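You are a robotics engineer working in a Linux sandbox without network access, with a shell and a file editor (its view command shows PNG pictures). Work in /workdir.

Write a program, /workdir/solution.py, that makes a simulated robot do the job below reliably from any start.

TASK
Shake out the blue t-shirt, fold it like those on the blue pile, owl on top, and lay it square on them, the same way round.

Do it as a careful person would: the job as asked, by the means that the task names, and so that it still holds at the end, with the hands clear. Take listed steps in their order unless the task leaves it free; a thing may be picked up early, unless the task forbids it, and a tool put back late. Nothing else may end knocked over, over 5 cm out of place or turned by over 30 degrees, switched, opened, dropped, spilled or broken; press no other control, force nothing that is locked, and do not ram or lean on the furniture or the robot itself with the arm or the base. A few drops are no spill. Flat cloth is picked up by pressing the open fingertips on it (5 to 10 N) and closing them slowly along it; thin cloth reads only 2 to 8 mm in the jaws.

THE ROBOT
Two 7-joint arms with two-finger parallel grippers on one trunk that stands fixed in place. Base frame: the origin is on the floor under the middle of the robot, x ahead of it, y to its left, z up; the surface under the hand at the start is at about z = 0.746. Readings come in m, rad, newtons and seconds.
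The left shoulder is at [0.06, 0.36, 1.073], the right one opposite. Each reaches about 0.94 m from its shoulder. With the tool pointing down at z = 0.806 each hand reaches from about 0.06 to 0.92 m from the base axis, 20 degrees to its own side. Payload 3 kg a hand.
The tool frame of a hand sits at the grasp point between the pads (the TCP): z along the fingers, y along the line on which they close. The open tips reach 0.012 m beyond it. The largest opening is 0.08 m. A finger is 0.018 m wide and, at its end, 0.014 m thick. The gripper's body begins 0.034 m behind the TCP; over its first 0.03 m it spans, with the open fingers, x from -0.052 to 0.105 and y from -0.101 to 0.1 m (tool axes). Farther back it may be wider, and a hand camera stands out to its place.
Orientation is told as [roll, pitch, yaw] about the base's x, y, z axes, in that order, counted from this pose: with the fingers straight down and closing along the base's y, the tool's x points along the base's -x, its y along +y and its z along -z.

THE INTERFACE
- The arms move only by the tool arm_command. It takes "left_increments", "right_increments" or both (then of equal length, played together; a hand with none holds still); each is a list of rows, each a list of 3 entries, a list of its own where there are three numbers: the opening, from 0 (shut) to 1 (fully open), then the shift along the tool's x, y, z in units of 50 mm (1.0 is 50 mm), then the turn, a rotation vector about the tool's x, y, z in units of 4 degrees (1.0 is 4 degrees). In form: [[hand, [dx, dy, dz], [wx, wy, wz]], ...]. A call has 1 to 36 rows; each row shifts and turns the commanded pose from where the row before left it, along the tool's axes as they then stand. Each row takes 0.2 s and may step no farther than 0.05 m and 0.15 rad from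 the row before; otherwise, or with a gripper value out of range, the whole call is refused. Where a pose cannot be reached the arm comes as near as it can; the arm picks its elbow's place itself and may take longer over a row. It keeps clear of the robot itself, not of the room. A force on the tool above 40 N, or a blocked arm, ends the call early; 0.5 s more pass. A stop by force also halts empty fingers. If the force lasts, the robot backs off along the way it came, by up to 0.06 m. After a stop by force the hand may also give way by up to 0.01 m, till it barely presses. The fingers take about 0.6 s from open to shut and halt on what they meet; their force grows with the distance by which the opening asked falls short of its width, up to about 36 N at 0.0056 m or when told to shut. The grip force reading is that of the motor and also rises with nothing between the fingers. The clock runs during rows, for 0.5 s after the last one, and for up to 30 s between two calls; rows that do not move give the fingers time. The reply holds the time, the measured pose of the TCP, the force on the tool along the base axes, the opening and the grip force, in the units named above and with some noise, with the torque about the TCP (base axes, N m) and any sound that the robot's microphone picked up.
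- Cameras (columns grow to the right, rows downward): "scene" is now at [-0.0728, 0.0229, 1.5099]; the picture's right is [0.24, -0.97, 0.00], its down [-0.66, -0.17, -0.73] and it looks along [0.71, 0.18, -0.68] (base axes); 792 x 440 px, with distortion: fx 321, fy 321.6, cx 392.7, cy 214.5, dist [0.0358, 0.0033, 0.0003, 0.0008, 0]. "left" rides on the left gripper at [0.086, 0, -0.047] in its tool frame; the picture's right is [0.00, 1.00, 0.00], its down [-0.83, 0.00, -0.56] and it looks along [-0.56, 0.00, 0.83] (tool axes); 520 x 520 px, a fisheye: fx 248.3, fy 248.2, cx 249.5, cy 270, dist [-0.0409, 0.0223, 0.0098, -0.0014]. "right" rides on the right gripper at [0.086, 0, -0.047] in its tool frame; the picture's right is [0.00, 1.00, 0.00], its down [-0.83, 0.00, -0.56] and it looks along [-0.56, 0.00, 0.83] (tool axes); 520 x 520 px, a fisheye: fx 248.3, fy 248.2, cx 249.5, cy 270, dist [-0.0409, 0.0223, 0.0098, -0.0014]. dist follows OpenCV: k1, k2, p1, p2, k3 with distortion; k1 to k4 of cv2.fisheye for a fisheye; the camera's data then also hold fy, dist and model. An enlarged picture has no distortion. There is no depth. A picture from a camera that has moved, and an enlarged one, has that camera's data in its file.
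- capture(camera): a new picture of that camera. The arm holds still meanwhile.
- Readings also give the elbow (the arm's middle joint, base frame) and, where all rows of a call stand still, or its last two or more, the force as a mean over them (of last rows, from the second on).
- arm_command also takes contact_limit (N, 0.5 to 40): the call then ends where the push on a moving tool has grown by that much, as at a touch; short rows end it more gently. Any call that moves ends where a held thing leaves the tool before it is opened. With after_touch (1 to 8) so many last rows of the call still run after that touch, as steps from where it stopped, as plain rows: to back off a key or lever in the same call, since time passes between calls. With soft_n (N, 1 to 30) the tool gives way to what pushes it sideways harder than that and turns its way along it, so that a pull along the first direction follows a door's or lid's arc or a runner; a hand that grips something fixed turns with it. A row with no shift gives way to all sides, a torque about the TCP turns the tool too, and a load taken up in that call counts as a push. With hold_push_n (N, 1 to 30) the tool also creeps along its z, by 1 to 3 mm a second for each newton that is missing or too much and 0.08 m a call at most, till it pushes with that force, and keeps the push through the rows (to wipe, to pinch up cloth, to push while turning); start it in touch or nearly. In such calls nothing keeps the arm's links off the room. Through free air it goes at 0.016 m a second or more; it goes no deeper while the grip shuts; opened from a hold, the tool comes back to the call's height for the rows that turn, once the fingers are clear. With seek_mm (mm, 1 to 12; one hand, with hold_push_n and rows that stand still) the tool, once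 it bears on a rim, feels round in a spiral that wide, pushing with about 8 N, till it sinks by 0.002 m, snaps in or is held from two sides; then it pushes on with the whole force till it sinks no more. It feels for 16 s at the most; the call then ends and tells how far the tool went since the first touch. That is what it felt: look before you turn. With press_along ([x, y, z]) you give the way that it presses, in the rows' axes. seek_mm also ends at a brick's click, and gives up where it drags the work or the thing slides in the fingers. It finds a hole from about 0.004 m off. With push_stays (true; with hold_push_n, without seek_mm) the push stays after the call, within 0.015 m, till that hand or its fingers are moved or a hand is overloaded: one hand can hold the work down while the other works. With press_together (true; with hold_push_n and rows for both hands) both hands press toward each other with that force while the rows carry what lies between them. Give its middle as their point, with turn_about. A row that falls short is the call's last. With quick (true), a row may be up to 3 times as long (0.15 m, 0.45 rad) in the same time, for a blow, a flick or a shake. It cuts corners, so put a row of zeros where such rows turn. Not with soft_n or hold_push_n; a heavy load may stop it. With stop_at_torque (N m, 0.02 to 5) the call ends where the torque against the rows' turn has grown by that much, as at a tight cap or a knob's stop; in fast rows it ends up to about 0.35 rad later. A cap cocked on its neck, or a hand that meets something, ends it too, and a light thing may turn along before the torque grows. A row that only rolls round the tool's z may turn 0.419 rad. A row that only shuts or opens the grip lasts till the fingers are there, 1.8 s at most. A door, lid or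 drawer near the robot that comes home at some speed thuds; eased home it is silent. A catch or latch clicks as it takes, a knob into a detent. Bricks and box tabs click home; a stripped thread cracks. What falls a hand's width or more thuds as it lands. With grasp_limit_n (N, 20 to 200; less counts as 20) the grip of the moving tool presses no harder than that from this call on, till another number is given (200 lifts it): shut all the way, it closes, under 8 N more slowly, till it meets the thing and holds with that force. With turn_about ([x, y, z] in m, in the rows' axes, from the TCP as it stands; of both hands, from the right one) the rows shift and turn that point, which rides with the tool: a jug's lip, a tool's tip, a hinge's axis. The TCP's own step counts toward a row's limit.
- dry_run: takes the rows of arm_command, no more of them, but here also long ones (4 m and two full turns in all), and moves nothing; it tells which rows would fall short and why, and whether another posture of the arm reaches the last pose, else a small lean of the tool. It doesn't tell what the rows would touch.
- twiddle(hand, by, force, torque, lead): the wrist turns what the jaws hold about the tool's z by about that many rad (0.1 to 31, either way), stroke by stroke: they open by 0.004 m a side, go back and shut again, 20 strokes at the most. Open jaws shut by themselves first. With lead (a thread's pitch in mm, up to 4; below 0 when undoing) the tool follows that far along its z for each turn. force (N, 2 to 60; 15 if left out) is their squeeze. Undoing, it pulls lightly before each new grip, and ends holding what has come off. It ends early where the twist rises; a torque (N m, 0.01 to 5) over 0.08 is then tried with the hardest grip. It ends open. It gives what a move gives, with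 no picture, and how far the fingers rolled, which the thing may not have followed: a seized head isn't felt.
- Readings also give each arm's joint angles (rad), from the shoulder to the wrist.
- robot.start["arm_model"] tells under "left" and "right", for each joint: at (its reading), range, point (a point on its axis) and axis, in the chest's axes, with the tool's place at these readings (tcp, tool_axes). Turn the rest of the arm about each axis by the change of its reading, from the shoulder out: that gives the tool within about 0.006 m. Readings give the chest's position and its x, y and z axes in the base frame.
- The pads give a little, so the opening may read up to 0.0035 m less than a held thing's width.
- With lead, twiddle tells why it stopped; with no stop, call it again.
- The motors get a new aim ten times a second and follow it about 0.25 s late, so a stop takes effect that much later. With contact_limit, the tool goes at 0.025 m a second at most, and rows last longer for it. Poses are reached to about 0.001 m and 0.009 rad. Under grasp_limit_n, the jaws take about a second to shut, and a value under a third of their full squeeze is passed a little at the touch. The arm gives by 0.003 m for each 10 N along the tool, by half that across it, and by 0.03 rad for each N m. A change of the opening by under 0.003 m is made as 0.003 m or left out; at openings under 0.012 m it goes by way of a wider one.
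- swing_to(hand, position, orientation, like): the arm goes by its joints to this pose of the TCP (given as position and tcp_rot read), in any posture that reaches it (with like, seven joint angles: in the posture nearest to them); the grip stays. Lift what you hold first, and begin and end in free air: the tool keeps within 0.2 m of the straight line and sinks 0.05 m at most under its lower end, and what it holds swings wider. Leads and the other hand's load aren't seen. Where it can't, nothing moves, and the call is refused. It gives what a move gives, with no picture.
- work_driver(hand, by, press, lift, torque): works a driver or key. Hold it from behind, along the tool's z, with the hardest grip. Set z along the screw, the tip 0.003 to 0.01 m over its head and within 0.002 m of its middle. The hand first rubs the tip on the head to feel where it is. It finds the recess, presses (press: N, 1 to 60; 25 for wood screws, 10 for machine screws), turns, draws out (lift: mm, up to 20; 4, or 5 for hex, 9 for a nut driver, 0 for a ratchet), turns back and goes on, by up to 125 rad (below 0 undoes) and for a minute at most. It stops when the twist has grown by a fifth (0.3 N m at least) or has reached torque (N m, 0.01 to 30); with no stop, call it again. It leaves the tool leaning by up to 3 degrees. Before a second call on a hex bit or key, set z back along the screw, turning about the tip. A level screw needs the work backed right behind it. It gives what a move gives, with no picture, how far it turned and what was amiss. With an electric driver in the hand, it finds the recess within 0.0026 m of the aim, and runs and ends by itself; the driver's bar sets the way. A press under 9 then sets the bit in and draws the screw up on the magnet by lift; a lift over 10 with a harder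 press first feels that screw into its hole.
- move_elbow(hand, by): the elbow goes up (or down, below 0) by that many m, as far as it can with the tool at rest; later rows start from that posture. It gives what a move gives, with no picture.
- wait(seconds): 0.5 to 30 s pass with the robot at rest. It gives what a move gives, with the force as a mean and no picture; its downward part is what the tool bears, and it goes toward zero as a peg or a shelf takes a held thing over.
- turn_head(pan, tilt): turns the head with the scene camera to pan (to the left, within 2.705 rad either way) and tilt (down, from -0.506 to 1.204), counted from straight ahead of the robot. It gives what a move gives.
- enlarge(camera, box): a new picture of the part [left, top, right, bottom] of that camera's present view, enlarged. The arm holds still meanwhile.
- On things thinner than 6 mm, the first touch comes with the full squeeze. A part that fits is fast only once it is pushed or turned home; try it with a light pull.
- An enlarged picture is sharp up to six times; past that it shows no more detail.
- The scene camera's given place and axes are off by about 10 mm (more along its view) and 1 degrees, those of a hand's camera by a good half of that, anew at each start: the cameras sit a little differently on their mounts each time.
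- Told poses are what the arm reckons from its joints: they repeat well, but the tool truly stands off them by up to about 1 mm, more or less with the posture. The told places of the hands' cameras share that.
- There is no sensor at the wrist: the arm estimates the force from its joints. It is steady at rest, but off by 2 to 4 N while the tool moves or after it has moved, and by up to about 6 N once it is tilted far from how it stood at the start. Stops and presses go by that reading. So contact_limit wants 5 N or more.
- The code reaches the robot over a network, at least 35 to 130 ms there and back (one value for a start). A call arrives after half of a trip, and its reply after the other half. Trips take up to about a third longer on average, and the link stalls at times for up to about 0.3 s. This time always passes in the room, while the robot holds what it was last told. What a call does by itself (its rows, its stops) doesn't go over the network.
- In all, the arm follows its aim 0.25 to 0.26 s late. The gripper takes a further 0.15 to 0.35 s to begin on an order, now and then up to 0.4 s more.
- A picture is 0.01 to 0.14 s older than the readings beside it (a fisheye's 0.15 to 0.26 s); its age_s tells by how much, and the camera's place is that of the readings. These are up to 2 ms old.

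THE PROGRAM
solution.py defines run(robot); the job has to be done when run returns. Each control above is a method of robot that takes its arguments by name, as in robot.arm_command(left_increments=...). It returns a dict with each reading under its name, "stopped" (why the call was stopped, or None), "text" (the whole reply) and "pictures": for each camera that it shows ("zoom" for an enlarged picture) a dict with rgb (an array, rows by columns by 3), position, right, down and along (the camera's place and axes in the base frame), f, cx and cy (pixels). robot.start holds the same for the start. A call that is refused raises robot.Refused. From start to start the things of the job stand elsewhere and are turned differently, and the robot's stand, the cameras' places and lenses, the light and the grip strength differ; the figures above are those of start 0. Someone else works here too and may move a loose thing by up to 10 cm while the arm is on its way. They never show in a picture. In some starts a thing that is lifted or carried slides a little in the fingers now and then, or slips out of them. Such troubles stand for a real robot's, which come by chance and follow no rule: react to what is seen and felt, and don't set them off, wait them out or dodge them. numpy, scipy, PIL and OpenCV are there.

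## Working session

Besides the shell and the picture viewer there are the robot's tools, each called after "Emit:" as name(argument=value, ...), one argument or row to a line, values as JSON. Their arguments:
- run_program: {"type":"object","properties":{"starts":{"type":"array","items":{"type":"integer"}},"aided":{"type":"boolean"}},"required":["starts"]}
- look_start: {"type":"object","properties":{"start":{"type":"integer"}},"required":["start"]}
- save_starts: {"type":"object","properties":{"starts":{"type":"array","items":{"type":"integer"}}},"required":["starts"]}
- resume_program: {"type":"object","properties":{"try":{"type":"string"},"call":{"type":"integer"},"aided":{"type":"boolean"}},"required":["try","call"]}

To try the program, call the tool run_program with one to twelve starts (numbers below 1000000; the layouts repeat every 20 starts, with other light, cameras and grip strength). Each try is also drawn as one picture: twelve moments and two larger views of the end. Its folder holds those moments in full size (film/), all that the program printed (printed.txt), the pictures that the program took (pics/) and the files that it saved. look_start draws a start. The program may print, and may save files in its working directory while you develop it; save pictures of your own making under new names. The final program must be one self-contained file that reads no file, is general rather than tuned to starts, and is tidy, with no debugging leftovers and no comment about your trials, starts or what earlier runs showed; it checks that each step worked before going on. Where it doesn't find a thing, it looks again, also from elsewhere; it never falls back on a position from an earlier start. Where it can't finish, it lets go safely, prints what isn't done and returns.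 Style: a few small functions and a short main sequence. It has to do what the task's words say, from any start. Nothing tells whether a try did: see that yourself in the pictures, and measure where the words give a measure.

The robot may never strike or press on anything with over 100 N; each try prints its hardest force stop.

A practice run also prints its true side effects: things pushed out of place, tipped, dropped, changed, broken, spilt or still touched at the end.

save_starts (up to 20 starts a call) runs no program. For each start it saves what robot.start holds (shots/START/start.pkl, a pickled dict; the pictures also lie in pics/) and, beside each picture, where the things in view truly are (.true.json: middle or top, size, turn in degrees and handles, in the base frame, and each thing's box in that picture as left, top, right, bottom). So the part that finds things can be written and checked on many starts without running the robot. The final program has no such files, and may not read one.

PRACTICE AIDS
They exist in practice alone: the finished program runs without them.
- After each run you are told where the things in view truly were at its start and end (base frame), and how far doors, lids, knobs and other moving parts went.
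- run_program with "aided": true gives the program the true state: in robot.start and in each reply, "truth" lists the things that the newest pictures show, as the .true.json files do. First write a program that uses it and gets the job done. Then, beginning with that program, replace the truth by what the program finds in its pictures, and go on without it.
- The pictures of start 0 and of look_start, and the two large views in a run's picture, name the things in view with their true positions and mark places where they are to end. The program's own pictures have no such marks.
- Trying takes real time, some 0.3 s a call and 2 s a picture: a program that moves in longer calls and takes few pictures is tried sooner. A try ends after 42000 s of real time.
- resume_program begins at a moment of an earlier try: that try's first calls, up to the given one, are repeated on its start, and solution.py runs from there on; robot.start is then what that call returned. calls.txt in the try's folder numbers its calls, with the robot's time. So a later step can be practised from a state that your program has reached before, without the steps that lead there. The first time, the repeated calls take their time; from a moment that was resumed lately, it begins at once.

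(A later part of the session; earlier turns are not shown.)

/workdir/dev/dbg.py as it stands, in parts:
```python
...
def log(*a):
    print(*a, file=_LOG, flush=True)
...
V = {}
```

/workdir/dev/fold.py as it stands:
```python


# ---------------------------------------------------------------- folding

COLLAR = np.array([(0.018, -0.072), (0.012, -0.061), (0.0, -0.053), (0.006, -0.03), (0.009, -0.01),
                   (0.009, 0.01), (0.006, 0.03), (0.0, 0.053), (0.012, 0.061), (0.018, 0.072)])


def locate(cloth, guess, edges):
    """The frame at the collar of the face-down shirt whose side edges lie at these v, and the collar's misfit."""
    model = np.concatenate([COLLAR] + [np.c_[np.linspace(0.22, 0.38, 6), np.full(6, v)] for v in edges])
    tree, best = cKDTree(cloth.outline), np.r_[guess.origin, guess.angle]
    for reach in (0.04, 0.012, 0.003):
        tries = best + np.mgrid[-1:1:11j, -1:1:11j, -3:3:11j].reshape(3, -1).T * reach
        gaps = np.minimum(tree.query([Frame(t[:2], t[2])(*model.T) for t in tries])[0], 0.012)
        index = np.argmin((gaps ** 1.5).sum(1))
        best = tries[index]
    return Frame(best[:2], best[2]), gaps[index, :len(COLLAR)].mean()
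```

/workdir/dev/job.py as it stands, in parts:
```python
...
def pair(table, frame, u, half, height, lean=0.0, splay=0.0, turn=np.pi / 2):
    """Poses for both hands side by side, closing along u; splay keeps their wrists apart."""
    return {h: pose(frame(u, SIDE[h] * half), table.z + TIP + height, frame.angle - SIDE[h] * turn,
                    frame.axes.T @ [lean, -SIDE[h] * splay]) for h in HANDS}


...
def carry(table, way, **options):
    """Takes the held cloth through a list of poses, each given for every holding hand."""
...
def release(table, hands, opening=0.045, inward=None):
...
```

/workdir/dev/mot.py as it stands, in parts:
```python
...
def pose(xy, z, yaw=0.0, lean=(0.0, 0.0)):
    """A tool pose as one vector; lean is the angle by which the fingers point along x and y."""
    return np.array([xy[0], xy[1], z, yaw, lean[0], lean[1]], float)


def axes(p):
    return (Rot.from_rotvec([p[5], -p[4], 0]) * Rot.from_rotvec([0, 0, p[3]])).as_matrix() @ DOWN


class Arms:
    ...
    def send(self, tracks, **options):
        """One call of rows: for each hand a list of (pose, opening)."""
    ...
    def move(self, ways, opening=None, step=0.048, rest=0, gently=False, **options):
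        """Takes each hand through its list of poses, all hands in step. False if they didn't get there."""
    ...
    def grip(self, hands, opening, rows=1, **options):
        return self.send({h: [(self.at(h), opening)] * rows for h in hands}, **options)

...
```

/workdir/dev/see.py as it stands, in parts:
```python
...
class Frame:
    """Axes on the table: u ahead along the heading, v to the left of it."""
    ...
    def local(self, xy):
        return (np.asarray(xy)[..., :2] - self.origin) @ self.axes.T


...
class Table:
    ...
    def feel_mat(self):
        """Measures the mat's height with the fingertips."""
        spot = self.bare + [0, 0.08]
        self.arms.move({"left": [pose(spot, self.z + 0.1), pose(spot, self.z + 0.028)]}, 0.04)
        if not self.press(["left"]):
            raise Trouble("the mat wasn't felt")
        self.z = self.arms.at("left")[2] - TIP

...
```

```bash
cd /workdir/dev; cat job.py
```

```text
# ---------------------------------------------------------------- handling cloth

def pair(table, frame, u, half, height, lean=0.0, splay=0.0, turn=np.pi / 2):
    """Poses for both hands side by side, closing along u; splay keeps their wrists apart."""
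    return {h: pose(frame(u, SIDE[h] * half), table.z + TIP + height, frame.angle - SIDE[h] * turn,
                    frame.axes.T @ [lean, -SIDE[h] * splay]) for h in HANDS}


def at_height(p, z):
    return np.r_[p[:2], z, p[3:]]


def pinch(table, spots, opening=0.045, inward=None):
    """Presses the open fingers on the cloth and closes them; with inward, the outer one sweeps an edge in."""
    arms, hands = table.arms, list(spots)
    ways = {h: [at_height(arms.at(h), max(arms.at(h)[2], table.z + 0.14)), at_height(p, table.z + 0.15),
                at_height(p, p[2] + 0.03), at_height(p, p[2] + 0.01)] for h, p in spots.items()}
    if not arms.move(ways, opening):
        raise Miss("the hands didn't get to the shirt")
    table.press(hands)
    if inward is not None:
        arms.sweep(hands, 0.014, inward)
    arms.grip(hands, 0.0)
    log("grab", [round(1000 * arms.width(h), 1) for h in spots])  #D
    if not all(map(arms.holds, hands)):
        raise Miss("the fingers didn't catch the cloth")


def carry(table, way, **options):
    """Takes the held cloth through a list of poses, each given for every holding hand."""
    hands = list(way[0])
    if not table.arms.move({h: [p[h] for p in way] for h in hands}, **options):
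        raise Trouble("the hands didn't get through with the shirt")
    if not all(map(table.arms.holds, hands)):
        raise Trouble("the shirt slipped out of the fingers")


def release(table, hands, opening=0.045, inward=None):
    arms = table.arms
    if inward is None:
        arms.grip(hands, opening)
    else:
        arms.sweep(hands, opening, inward)
    arms.move({h: [arms.at(h) + [0, 0, 0.1, 0, 0, 0]] for h in hands})


def arc(start, end, height, rest, tilt):
    """Places, heights and leans on the way that turns cloth over from start to end."""
    return [(start + (end - start) * (1 - np.cos(t)) / 2, height * np.sin(t) + rest * t / np.pi,
             -np.sign(end - start) * tilt * t / np.pi) for t in np.linspace(0, np.pi, 10)[1:]]


def approach(table, frame, u):
    """Brings both hands over the shirt, well apart."""
    table.arms.move({h: [p] for h, p in pair(table, frame, u, 0.2, 0.22, turn=1.0).items()})


def tip_spot(cloth, tip):
    return cloth.inside[np.linalg.norm(cloth.inside - tip, axis=1) < 0.028].mean(0)


# ---------------------------------------------------------------- the steps

def work_frame(table):
    """Where the collar is to lie and which way the hem, so that both hands reach all of the shirt."""
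    collar = np.array([max(table.front + 0.06, 0.345), max(table.right + 0.22, 0.0)])
    reach = np.linalg.norm(collar + [0.39, -0.07] - table.arms.shoulder["right"][:2])
    return Frame(collar, -np.clip((reach - 0.79) / 0.27, 0, 0.2))


def fetch(table, cloth, spot, out):
    """The left hand brings an end of the heap within reach of the right one."""
    arms = table.arms
    away = spot - arms.shoulder["right"][:2]
    goal = spot - unit(away) * max(np.linalg.norm(away) - 0.76, 0.06)
    yaw, turn = wrap(out, arms.easy_yaw("left", spot), np.pi), wrap(heading(goal - cloth.middle) - out)
    table.clear("right")
    pinch(table, {"left": pose(spot, table.z + 0.01, yaw)})
    carry(table, [{"left": pose(spot + 0.005 * along(out), table.z + 0.04, yaw)},
                  {"left": pose((spot + goal) / 2 + 0.01 * along(out), table.z + 0.04, yaw + turn / 2)},
                  {"left": pose(goal, table.z + 0.022, yaw + turn)}])
    release(table, ["left"])


def shake_out(table, frame):
    """Lifts the shirt by its two outermost ends, shakes it and lays it down towards the robot."""
    arms = table.arms
    cloth = table.shirt(table.near, 0.33)
    ends = sorted(tips(cloth), key=lambda p: p[1] - 0.5 * p[0])
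    leftward = ends[1] - cloth.middle
    for _ in range(3):
        snap(cloth, "heap", ends)  #D
        right, left = (tip_spot(cloth, end) for end in ends)
        out = heading(ends[0] - ends[1])
        if np.linalg.norm(right - arms.shoulder["right"][:2]) < 0.8:
            break
        fetch(table, cloth, right, out)
        cloth = table.shirt(table.near, 0.33)
        end = corner(cloth, leftward)
        ends = max(cloth.outline, key=lambda p: np.linalg.norm(p - end)), end
    spots = {"right": pose(right, table.z + 0.01, wrap(out + np.pi, arms.easy_yaw("right", right))),
             "left": pose(left, table.z + 0.01, wrap(out, arms.easy_yaw("left", left)))}
    arms.move({h: [p + np.r_[-SIDE[h] * 0.08 * along(out), 0.21, 0, 0, 0]] for h, p in spots.items()})
    pinch(table, spots)
    carry(table, [{h: arms.at(h) + np.r_[-SIDE[h] * 0.04 * along(out), 0.15, 0, 0, 0] for h in HANDS}])
    carry(table, [pair(table, frame, 0.3, 0.2, 0.4)], gently=True)
    shakes = [(0.32, 0.51), (0.28, 0.38), (0.32, 0.51), (0.3, 0.38)]
    carry(table, [pair(table, frame, u, 0.2, height) for u, height in np.repeat(shakes, 2, 0)], quick=True, step=0.145)
    carry(table, [pair(table, frame, 0.39, 0.205, 0.34)], gently=True)
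    carry(table, [pair(table, frame, 0.06, 0.205, 0.02)], gently=True)
    release(table, HANDS, 0.05)
    table.near = frame(0.2, 0)


def spread(table, frame):
    """Lifts the shirt by the corners of its hem and draws it out flat, face down, the collar nearest."""
    cloth = table.shirt(table.near)
    snap(cloth, "lay1")  #D
    end = hem(cloth, frame.angle)
    if end is None or abs(wrap(end.angle)) > 1.0:
        raise Trouble("the hem wasn't found")
    left, right = (corner(cloth, along(end.angle + SIDE[h] * np.pi / 4)) for h in HANDS)
    end, half = Frame((left + right) / 2, heading(left - right) - np.pi / 2), np.linalg.norm(left - right) / 2 - 0.015
    pinch(table, pair(table, end, -0.01, half, -0.002))
    carry(table, [pair(table, frame, u, half, height) for u, height in ((0.28, 0.12), (0.12, 0.3))])
    carry(table, [pair(table, frame, -0.04, half, 0.44)], gently=True)
    way = ((0.02, 0.33), (0.09, 0.32), (0.3, 0.12), (0.395, 0.012))
    carry(table, [pair(table, frame, u, half, height) for u, height in way], step=0.035)
    release(table, HANDS)
    table.near = frame(0.2, 0)


def flip(table, frame, spot, fold, height, shift=0.0):
    """Turns the cloth at spot over the line v = fold, and by shift along it."""
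    arms = table.arms
    u, v = frame.local(spot)
    hand = min(HANDS, key=lambda h: np.linalg.norm(spot - arms.shoulder[h][:2]) - 0.02 * SIDE[h])
    yaw = wrap(frame.angle, arms.easy_yaw(hand, spot), np.pi)
    table.clear(other(hand))
    pinch(table, {hand: pose(spot, table.z + 0.014, yaw)}, 0.035)
    carry(table, [{hand: pose(frame(u + shift * (v - w) / (2 * (v - fold)), w), table.z + TIP + z, yaw, lean * frame.axes[1])}
                  for w, z, lean in arc(v, 2 * fold - v, height, 0.018, 0.35)])
    release(table, [hand], 0.04)


def fold_side(table, frame, side, opposite):
    """Turns in the sleeve and the hem's corner of one side; the other side's edge lies at v = opposite."""
    for attempt in range(5):
        cloth = table.shirt(table.near)
        frame, misfit = locate(cloth, frame, [opposite])
        u, v = frame.local(cloth.outline).T
        out = side * v
        sleeve = out[u < 0.2].max() > 0.135 and (attempt or V["H"] != 3)
        zone = (u < 0.2) if sleeve else (u > 0.36) if out[u > 0.36].max() > 0.108 else u > 0
        snap(cloth, f"side{side}.{attempt} {out[zone].max():.3f} H{V['H']}", [], [frame(*COLLAR.T), frame([0, 0.415], 0.09), frame([0, 0.415], -0.09)])  #D
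        if out[zone].max() < 0.108 or attempt == 4:
            return frame
        if not sleeve and V["H"] == 2 and attempt == 1:
            zone = abs(u - 0.355) < 0.005
        tip = np.median(cloth.outline[zone & (out > out[zone].max() - 0.004)], axis=0)
        spot = tip_spot(cloth, tip)
        if sleeve:
            flip(table, frame, spot, side * 0.098, 0.55 * (side * frame.local(spot)[1] - 0.098))
        else:
            flip(table, frame, spot, side * 0.08, [0.03, 0.07, 0.055, 0.04][V["H"]], [0, 0.01, 0, 0][V["H"]])


def fold_across(table, frame):
    """Takes the strip by its shoulders and lays them over on the hem."""
    cloth = table.shirt(table.near)
    frame, _ = locate(cloth, frame, [0.088, -0.088])
    widths = [np.ptp(cloth.edges(frame, u, u + 0.03)) for u in (0.04, 0.12, 0.2, 0.28, 0.36)]  #D
    near, far = (frame(u, cloth.edges(frame, u - 0.03, u + 0.03).mean()) for u in (0.07, 0.35))
    frame = Frame(near - 0.07 * unit(far - near), heading(far - near))
    u, v = frame.local(cloth.inside).T
    grips = {h: u[abs(v - SIDE[h] * 0.075) < 0.003].min() + V["D"] + 0.008 * table.misses for h in HANDS}
    snap(cloth, "strip " + _f(widths).replace("0.", "") + f" H{V['H']}", [frame(grips[h], SIDE[h] * 0.072) for h in HANDS], [frame([0, 0.415], 0.09), frame([0, 0.415], -0.09)])  #D
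    log("grips", grips)  #D
    approach(table, frame, 0.22)
    pinch(table, {h: pair(table, frame, grips[h], 0.072, 0.002, 0.05, 0.15)[h] for h in HANDS})
    arcs = [[pair(table, frame, u, 0.072, height, lean, 0.15)[h] for u, height, lean in arc(grips[h], 0.438 - grips[h], 0.15, 0.028, 0.5)] for h in HANDS]
    carry(table, [dict(zip(HANDS, poses)) for poses in zip(*arcs)])
    release(table, HANDS, 0.04)
    table.near = frame(0.31, 0)


def packet(table, name):
    """The folded shirt as it lies on the mat: its picture, frame and size."""
    cloth = table.shirt(table.near, 0.3, 0.016)
    frame, size = cloth.rectangle(0)
    snap(cloth, f"{name} {size[0]:.3f}x{size[1]:.3f} {cloth.squareness():.2f}")  #D
    if not cloth.shows_owl or cloth.squareness() < 0.8:
        raise Trouble("the folded shirt isn't neat")
    return cloth, frame, size


def pull_near(table):
    """Draws the folded shirt by the corners of its fold into line with the pile."""
    cloth, frame, size = packet(table, "cross")
    goal = Frame([table.pile.origin[0] + 0.01, max(table.right + 0.12, 0.1)], table.pile.angle)
    u, half = 0.016 - size[0] / 2, max(size[1] / 2 - 0.022, 0.068)
    approach(table, frame, 0)
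    pinch(table, pair(table, frame, u, half, 0.008, 0, 0.15), 0.055)
    carry(table, [pair(table, frame, u, half, 0.02, 0, 0.15), pair(table, goal, u, half, 0.015, 0, 0.15)], step=0.03)
    release(table, HANDS, 0.055)
    table.near = goal.origin


def lay_on_pile(table):
    """Takes the folded shirt by its left edge, slides it to the pile and lifts it on."""
    arms = table.arms
    top = table.z + 0.042
    table.clear("right")
    view = table.view("left", eye(table.pile.origin + [0.05, 0], top + 0.28), table.pile.origin, 0.2, top - 0.008)
    old = max(table.cloths(view), key=lambda c: c.area)
    pile, pile_size = old.rectangle(0)
    snap(old, f"pile {pile_size[0]:.3f}x{pile_size[1]:.3f} {pile.angle:.3f}")  #D
    cloth, frame, size = packet(table, "dragged")
    arms.untwist("left")
    u = -0.012
    inner = cloth.edges(frame, u - 0.015, u + 0.015)[1] - 0.04

    def hand(on, v, z, lean=-0.15):
        return {"left": pose(on(u, v), z + TIP, on.angle, lean * on.axes[1])}

    pinch(table, hand(frame, inner + 0.029, table.z + 0.006), 0.055, -frame.axes[1])
    side = -pile_size[1] / 2
    carry(table, [hand(frame, inner + 0.01, table.z + 0.04), hand(pile, side - 0.13, table.z + 0.04)], step=0.025)
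    carry(table, [hand(pile, side - 0.02, top + 0.09), hand(pile, -0.02, top + 0.09), hand(pile, inner + 0.008, top + 0.012, 0)], step=0.025)
    release(table, ["left"], 0.055, -pile.axes[1])
    view = table.view("left", eye(pile.origin + [0.05, 0], top + 0.28), pile.origin, 0.27, top + 0.015)
    snap(max(table.cloths(view), key=lambda c: c.area), f"end {V['name']}", [], [pile(np.array([-1, -1, 1, 1, -1]) * pile_size[0] / 2, np.array([-1, 1, 1, -1, -1]) * side)])  #D
    table.picture("left", pose(pile(0.0, -0.2), top + 0.1, np.pi / 2, (0, 0.2)))  #D
    table.clear("left")


def let_go(table):
    """Sets down whatever the hands hold and takes them clear."""
    arms = table.arms
    holding = [h for h in HANDS if arms.holds(h)]
    if holding:
        arms.move({h: [at_height(arms.at(h), min(arms.at(h)[2], table.z + 0.07))] for h in holding}, step=0.03)
    release(table, HANDS)


def patiently(step, table, *arguments):
    """Runs a step, and again from its first look if the fingers miss."""
    for table.misses in range(3):
        try:
            return step(table, *arguments)
        except Miss as miss:
            log("MISS", miss)  #D
            let_go(table)
    raise Trouble("the fingers didn't catch the cloth")


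def run(robot):
    k = START % 12  #D
    V.update(H=k % 4, D=[0.013, 0.02, 0.027][k // 4])  #D
    V["name"] = f"H{V['H']} D{V['D']}".replace("0.", ".")  #D
    table = Table(Arms(robot))
    pile = max(table.patches, key=Cloth.squareness)
    table.pile = pile.rectangle(0)[0]
    table.near = min((c for c in table.patches if c is not pile), key=lambda c: np.linalg.norm(c.middle - table.bare)).middle
    frame = work_frame(table)
    log("frame", frame.origin, frame.angle, "z", table.z, V)  #D
    _pickle.dump({k: v for k, v in table.__dict__.items() if k not in ("arms", "patches", "pile")} | {"pile": pile.middle}, open("state.pkl", "wb"))  #D
    try:
        patiently(shake_out, table, frame)
        patiently(spread, table, frame)
        frame = patiently(fold_side, table, frame, 1, -0.157)
        frame = patiently(fold_side, table, frame, -1, 0.086)
        patiently(fold_across, table, frame)
        patiently(pull_near, table)
        patiently(lay_on_pile, table)
    except Trouble as trouble:
        log("TROUBLE", trouble)  #D
        let_go(table)
        print("Not done:", trouble)
        snap(table.shirt(table.near), "trouble")  #D
```

```bash
cd /workdir/dev; cat x21.py; echo ------; cat x22.py; echo -----; cat res.py setv.py; echo ----; cat sn.py rv.py t7.py lib.py
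```

```text
def spread(table, frame):
    k = START % 12
    arms = table.arms
    cloth = table.shirt(table.near)
    end = hem(cloth, frame.angle)
    left, right = (corner(cloth, along(end.angle + SIDE[h] * np.pi / 4)) for h in HANDS)
    end, half = Frame((left + right) / 2, heading(left - right) - np.pi / 2), np.linalg.norm(left - right) / 2 - 0.015
    pinch(table, pair(table, end, -0.01, half, -0.002))
    turn = np.pi / 2 + {1: 0.5, 2: -0.5}.get(k, 0)
    wide = half + {3: 0.008, 4: -0.025}.get(k, 0)
    lean = {10: 0.4, 11: -0.3}.get(k, 0)
    def P(u, h, v=0.0):
        return pair(table, Frame(frame(0, v), frame.angle), u, wide, h, lean, turn=turn)
    carry(table, [pair(table, frame, u, half, height) for u, height in ((0.28, 0.12), (0.12, 0.3))])
    carry(table, [P(-0.08 if k in (5, 6) else -0.04, 0.44)], gently=True)
    arms.grip(HANDS, 0.0, 5)
    arms.capture("scene")
    way, options = [(0.02, 0.33), (0.09, 0.32), (0.3, 0.12)], dict(step=0.035)
    if k == 5:
        way = [(-0.06, 0.36), (0.16, 0.29), (0.32, 0.12)]
    if k == 6:
        way, options = [(0.12, 0.36), (0.3, 0.14)], dict(step=0.1, quick=True)
    if k == 7:
        way = [(0.02, 0.31), (0.05, 0.3, 0.12), (0.1, 0.3, -0.04), (0.3, 0.12)]
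    if k == 8:
        way, options = [(0.2, 0.46), (0.2, 0.46), (0.0, 0.44), (0.1, 0.3), (0.3, 0.12)], dict(step=0.14, quick=True)
    if k == 9:
        way = [(0.0, 0.25), (0.17, 0.24), (0.32, 0.11)]
    carry(table, [P(*w) for w in way[:2]], **options) if k not in (6, 8) else None
    if k not in (6, 8):
        arms.capture("scene")
    carry(table, [P(*w) for w in (way if k in (6, 8) else way[2:])], **options)
    carry(table, [pair(table, frame, 0.395, half, 0.012)], step=0.035)
    release(table, HANDS)
    snap(table.shirt(frame(0.2, 0)), f"flat k{k}")
    raise SystemExit

_run = run
def run(robot):
    robot.turn_head(pan=0.2, tilt=0.95)
    try:
        _run(robot)
    except SystemExit:
        pass
------

def run(robot):
    table = restore(robot)
    arms = table.arms
    top = table.z + 0.042
    view = table.view("left", eye(table.pile.origin + [0.05, 0], top + 0.28), table.pile.origin, 0.2, top - 0.008)
    old = max(table.cloths(view), key=lambda c: c.area)
    pile, pile_size = old.rectangle(0)
    cloth, frame, size = packet(table, "dragged")
    arms.untwist("left")
    if V.get("look"):
        table.picture("left", pose(frame(0, size[1] / 2 + 0.05), table.z + 0.075, -np.pi / 2 + frame.angle, (0, 0.0)) + [0, 0, 0, np.pi, 0, 0] * np.array(1))
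    u, g, tilt = V["u"], V["g"], V["tilt"]
    inner = cloth.edges(frame, u - 0.015, u + 0.015)[1] - V["D"]

    def hand(on, v, z, lean=-tilt):
        return {"left": pose(on(u, v), z + TIP, on.angle, lean * on.axes[1])}

    pinch(table, hand(frame, inner + g / 2 + 0.01 * tilt, table.z + 0.006), g, -frame.axes[1])
    side = -pile_size[1] / 2
    carry(table, [hand(frame, inner + 0.01, table.z + 0.04)], step=0.025)
    pass
    carry(table, [hand(pile, side - 0.13, table.z + 0.04)], step=0.025)
    pass
    carry(table, [hand(pile, side - 0.02, top + V["h"])], step=0.025)
    arms.capture("left")
    carry(table, [hand(pile, -0.02, top + V["h"]), hand(pile, inner + 0.018, top + 0.012, 0)], step=0.025)
    release(table, ["left"], g, -pile.axes[1])
    view = table.view("left", eye(pile.origin + [0.05, 0], top + 0.28), pile.origin, 0.27, top + 0.015)
    snap(max(table.cloths(view), key=lambda c: c.area), f"end {V['name']}", [], [pile(np.array([-1, -1, 1, 1, -1]) * pile_size[0] / 2, np.array([-1, 1, 1, -1, -1]) * side)])
-----

def restore(robot):
    V.update(_pickle.load(open("/workdir/dev/variant.pkl", "rb")))
    table = Table.__new__(Table)
    table.__dict__.update(_pickle.load(open(f"/workdir/runs/{V['run']}/state.pkl", "rb")))
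    table.arms, table.pile, table.misses = Arms(robot), Frame(table.pile, 0), 0
    table.near = np.array(shirt(table.arms, True)["centre"][:2])
    return table
import sys,pickle
V=eval('dict('+sys.argv[1]+')'); V.setdefault('name',' '.join(f'{k}{v}' for k,v in V.items() if k!='run'))
pickle.dump(V,open('/workdir/dev/variant.pkl','wb')); print(V)
----
import sys,glob,re,cv2
from mont import mont
# sn.py RUN pattern height
run,pat,h=sys.argv[1],sys.argv[2],int(sys.argv[3])
ds=sorted(glob.glob(f'../runs/{run}_start*'),key=lambda d:int(d.split('start')[1]))
if len(sys.argv)>4: ds=[d for d in ds if d.split('start')[1] in sys.argv[4].split(',')]
ims=[cv2.imread(f) for d in ds for f in sorted(glob.glob(d+'/snap*.png')) if re.search(pat,f.split('/')[-1])]
mont(ims,'/workdir/v/t.png',h,1620)
import sys,glob
from lib import *
ims=[]
for r in sys.argv[1:]:
    run=glob.glob(f'../runs/{r}_start*')[0].split('/')[-1]
    ims+=[cv2.imread(f)[:440,100:540] if 'scene' in f else cv2.imread(f) for f in pics(run)[-2:-1]]+[cv2.imread(f) for f in sorted(glob.glob(f'../runs/{run}/snap*end*.png'))]
mont(ims,'/workdir/v/t.png',400,1620)
from lib import *
import sys,os
ims=[]
for d in sorted(glob.glob(f'../runs/{sys.argv[1]}_start*')):
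    f=pics(os.path.basename(d),'left')[-1]
    im=cv2.imread(f)[110:400,70:450].copy(); cv2.putText(im,d[-3:],(4,22),0,0.7,(255,255,255),2); ims.append(im)
mont(ims,'/workdir/v/t.png',300,1620)
import json,glob
for f in ('head.py','mot.py','vis.py','see.py','unf.py'):
    exec(open('/workdir/dev/'+f).read())
def load(path):
    p = json.load(open(path.replace('.png','.json')))
    p['rgb'] = cv2.imread(path)[...,::-1].copy()
    return p
def pics(run, cam=''):
    return [f for f in sorted(glob.glob(f'/workdir/runs/{run}/pics/*{cam}.png')) if '000_' not in f]
def show(view):
    return np.ascontiguousarray(np.clip(view.rgb,0,255).astype('u1')[::-1,::-1,::-1])
def px(view, xy):
    c=(np.asarray(xy)[...,:2]-view.corner)/view.cell; n=len(view.rgb)-1
    return np.round(np.stack([n-c[...,1],n-c[...,0]],-1)).astype(int)
from mont import mont
```

```bash
cd /workdir/dev
python3 - <<'E'
s=open('job.py').read()
s=s.replace('''    way = ((0.02, 0.33), (0.09, 0.32), (0.3, 0.12), (0.395, 0.012))
    carry(table, [pair(table, frame, u, half, height) for u, height in way], step=0.035)
''','''    sway = min(frame.local(table.pile.origin)[1] - 0.36, 0.12)
    h = V["h"]
    way = ((0.02, 0, h + 0.01), (0.05, sway, h), (0.1, -0.04, h), (0.3, 0, 0.12), (0.395, 0, 0.012))
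    carry(table, [pair(table, Frame(frame(0, v), frame.angle), u, half, height) for u, v, height in way], step=0.035)
''')
s=s.replace('''        sleeve = out[u < 0.2].max() > 0.135 and (attempt or V["H"] != 3)''','''        sleeve = out[u < 0.2].max() > 0.135''')
s=s.replace('''        if not sleeve and V["H"] == 2 and attempt == 1:
            zone = abs(u - 0.355) < 0.005
''','')
s=s.replace('''[0.03, 0.07, 0.055, 0.04][V["H"]], [0, 0.01, 0, 0][V["H"]])''','''0.07, 0.01)''')
s=s.replace(" H{V['H']}\"","\"").replace(''' + f"", [frame(grips''',''', [frame(grips''')
s=s.replace('''+ V["D"] + 0.008''','''+ 0.027 + 0.008''')
s=s.replace('''[1] - 0.04

    def hand(on, v, z, lean=-0.15):''','''[1] - 0.052

    def hand(on, v, z, lean=-0.12):''')
s=s.replace('''hand(frame, inner + 0.029, table.z + 0.006), 0.055,''','''hand(frame, inner + 0.035, table.z + 0.006), 0.068,''')
s=s.replace('''    carry(table, [hand(pile, side - 0.02, top + 0.09), hand(pile, -0.02, top + 0.09), hand(pile, inner + 0.008, top + 0.012, 0)], step=0.025)
    release(table, ["left"], 0.055, -pile.axes[1])''','''    high = top + max(size[1] - 0.09, 0.09)
    carry(table, [hand(pile, side - 0.02, high), hand(pile, -0.02, high), hand(pile, inner + 0.018, top + 0.012, 0)], step=0.025)
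    release(table, ["left"], 0.068, -pile.axes[1])''')
s=s.replace('''    V.update(H=k % 4, D=[0.013, 0.02, 0.027][k // 4])  #D
    V["name"] = f"H{V['H']} D{V['D']}".replace("0.", ".")  #D''','''    V.update(h=[0.3, 0.27][k % 2])  #D
    V["name"] = f"h{V['h']}".replace("0.", ".")  #D''')
s=s.replace('''    arms.grip(hands, 0.0)
    log("grab"''','''    if not arms.grip(hands, 0.0):
        log("closing stopped")  #D
    log("grab"''')
open('job.py','w').write(s)
s=open('see.py').read()
s=s.replace('''        self.arms.move({"left": [pose(spot, self.z + 0.1), pose(spot, self.z + 0.028)]}, 0.04)
''','''        self.arms.move({"left": [pose(spot, self.z + 0.1), pose(spot, self.z + 0.028)]}, 0.04)
        self.arms.send({"left": [(pose(spot, self.z + z), 0.04) for z in np.linspace(0.028, -0.015, 30)]}, contact_limit=6)
''')
open('see.py','w').write(s)
E
grep -n 'V\[' job.py; ./build.sh head.py mot.py vis.py see.py unf.py fold.py dbg.py job.py
```

```text
131:    h = V["h"]
236:    snap(max(table.cloths(view), key=lambda c: c.area), f"end {V['name']}", [], [pile(np.array([-1, -1, 1, 1, -1]) * pile_size[0] / 2, np.array([-1, 1, 1, -1, -1]) * side)])  #D
264:    V["name"] = f"h{V['h']}".replace("0.", ".")  #D
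built
```

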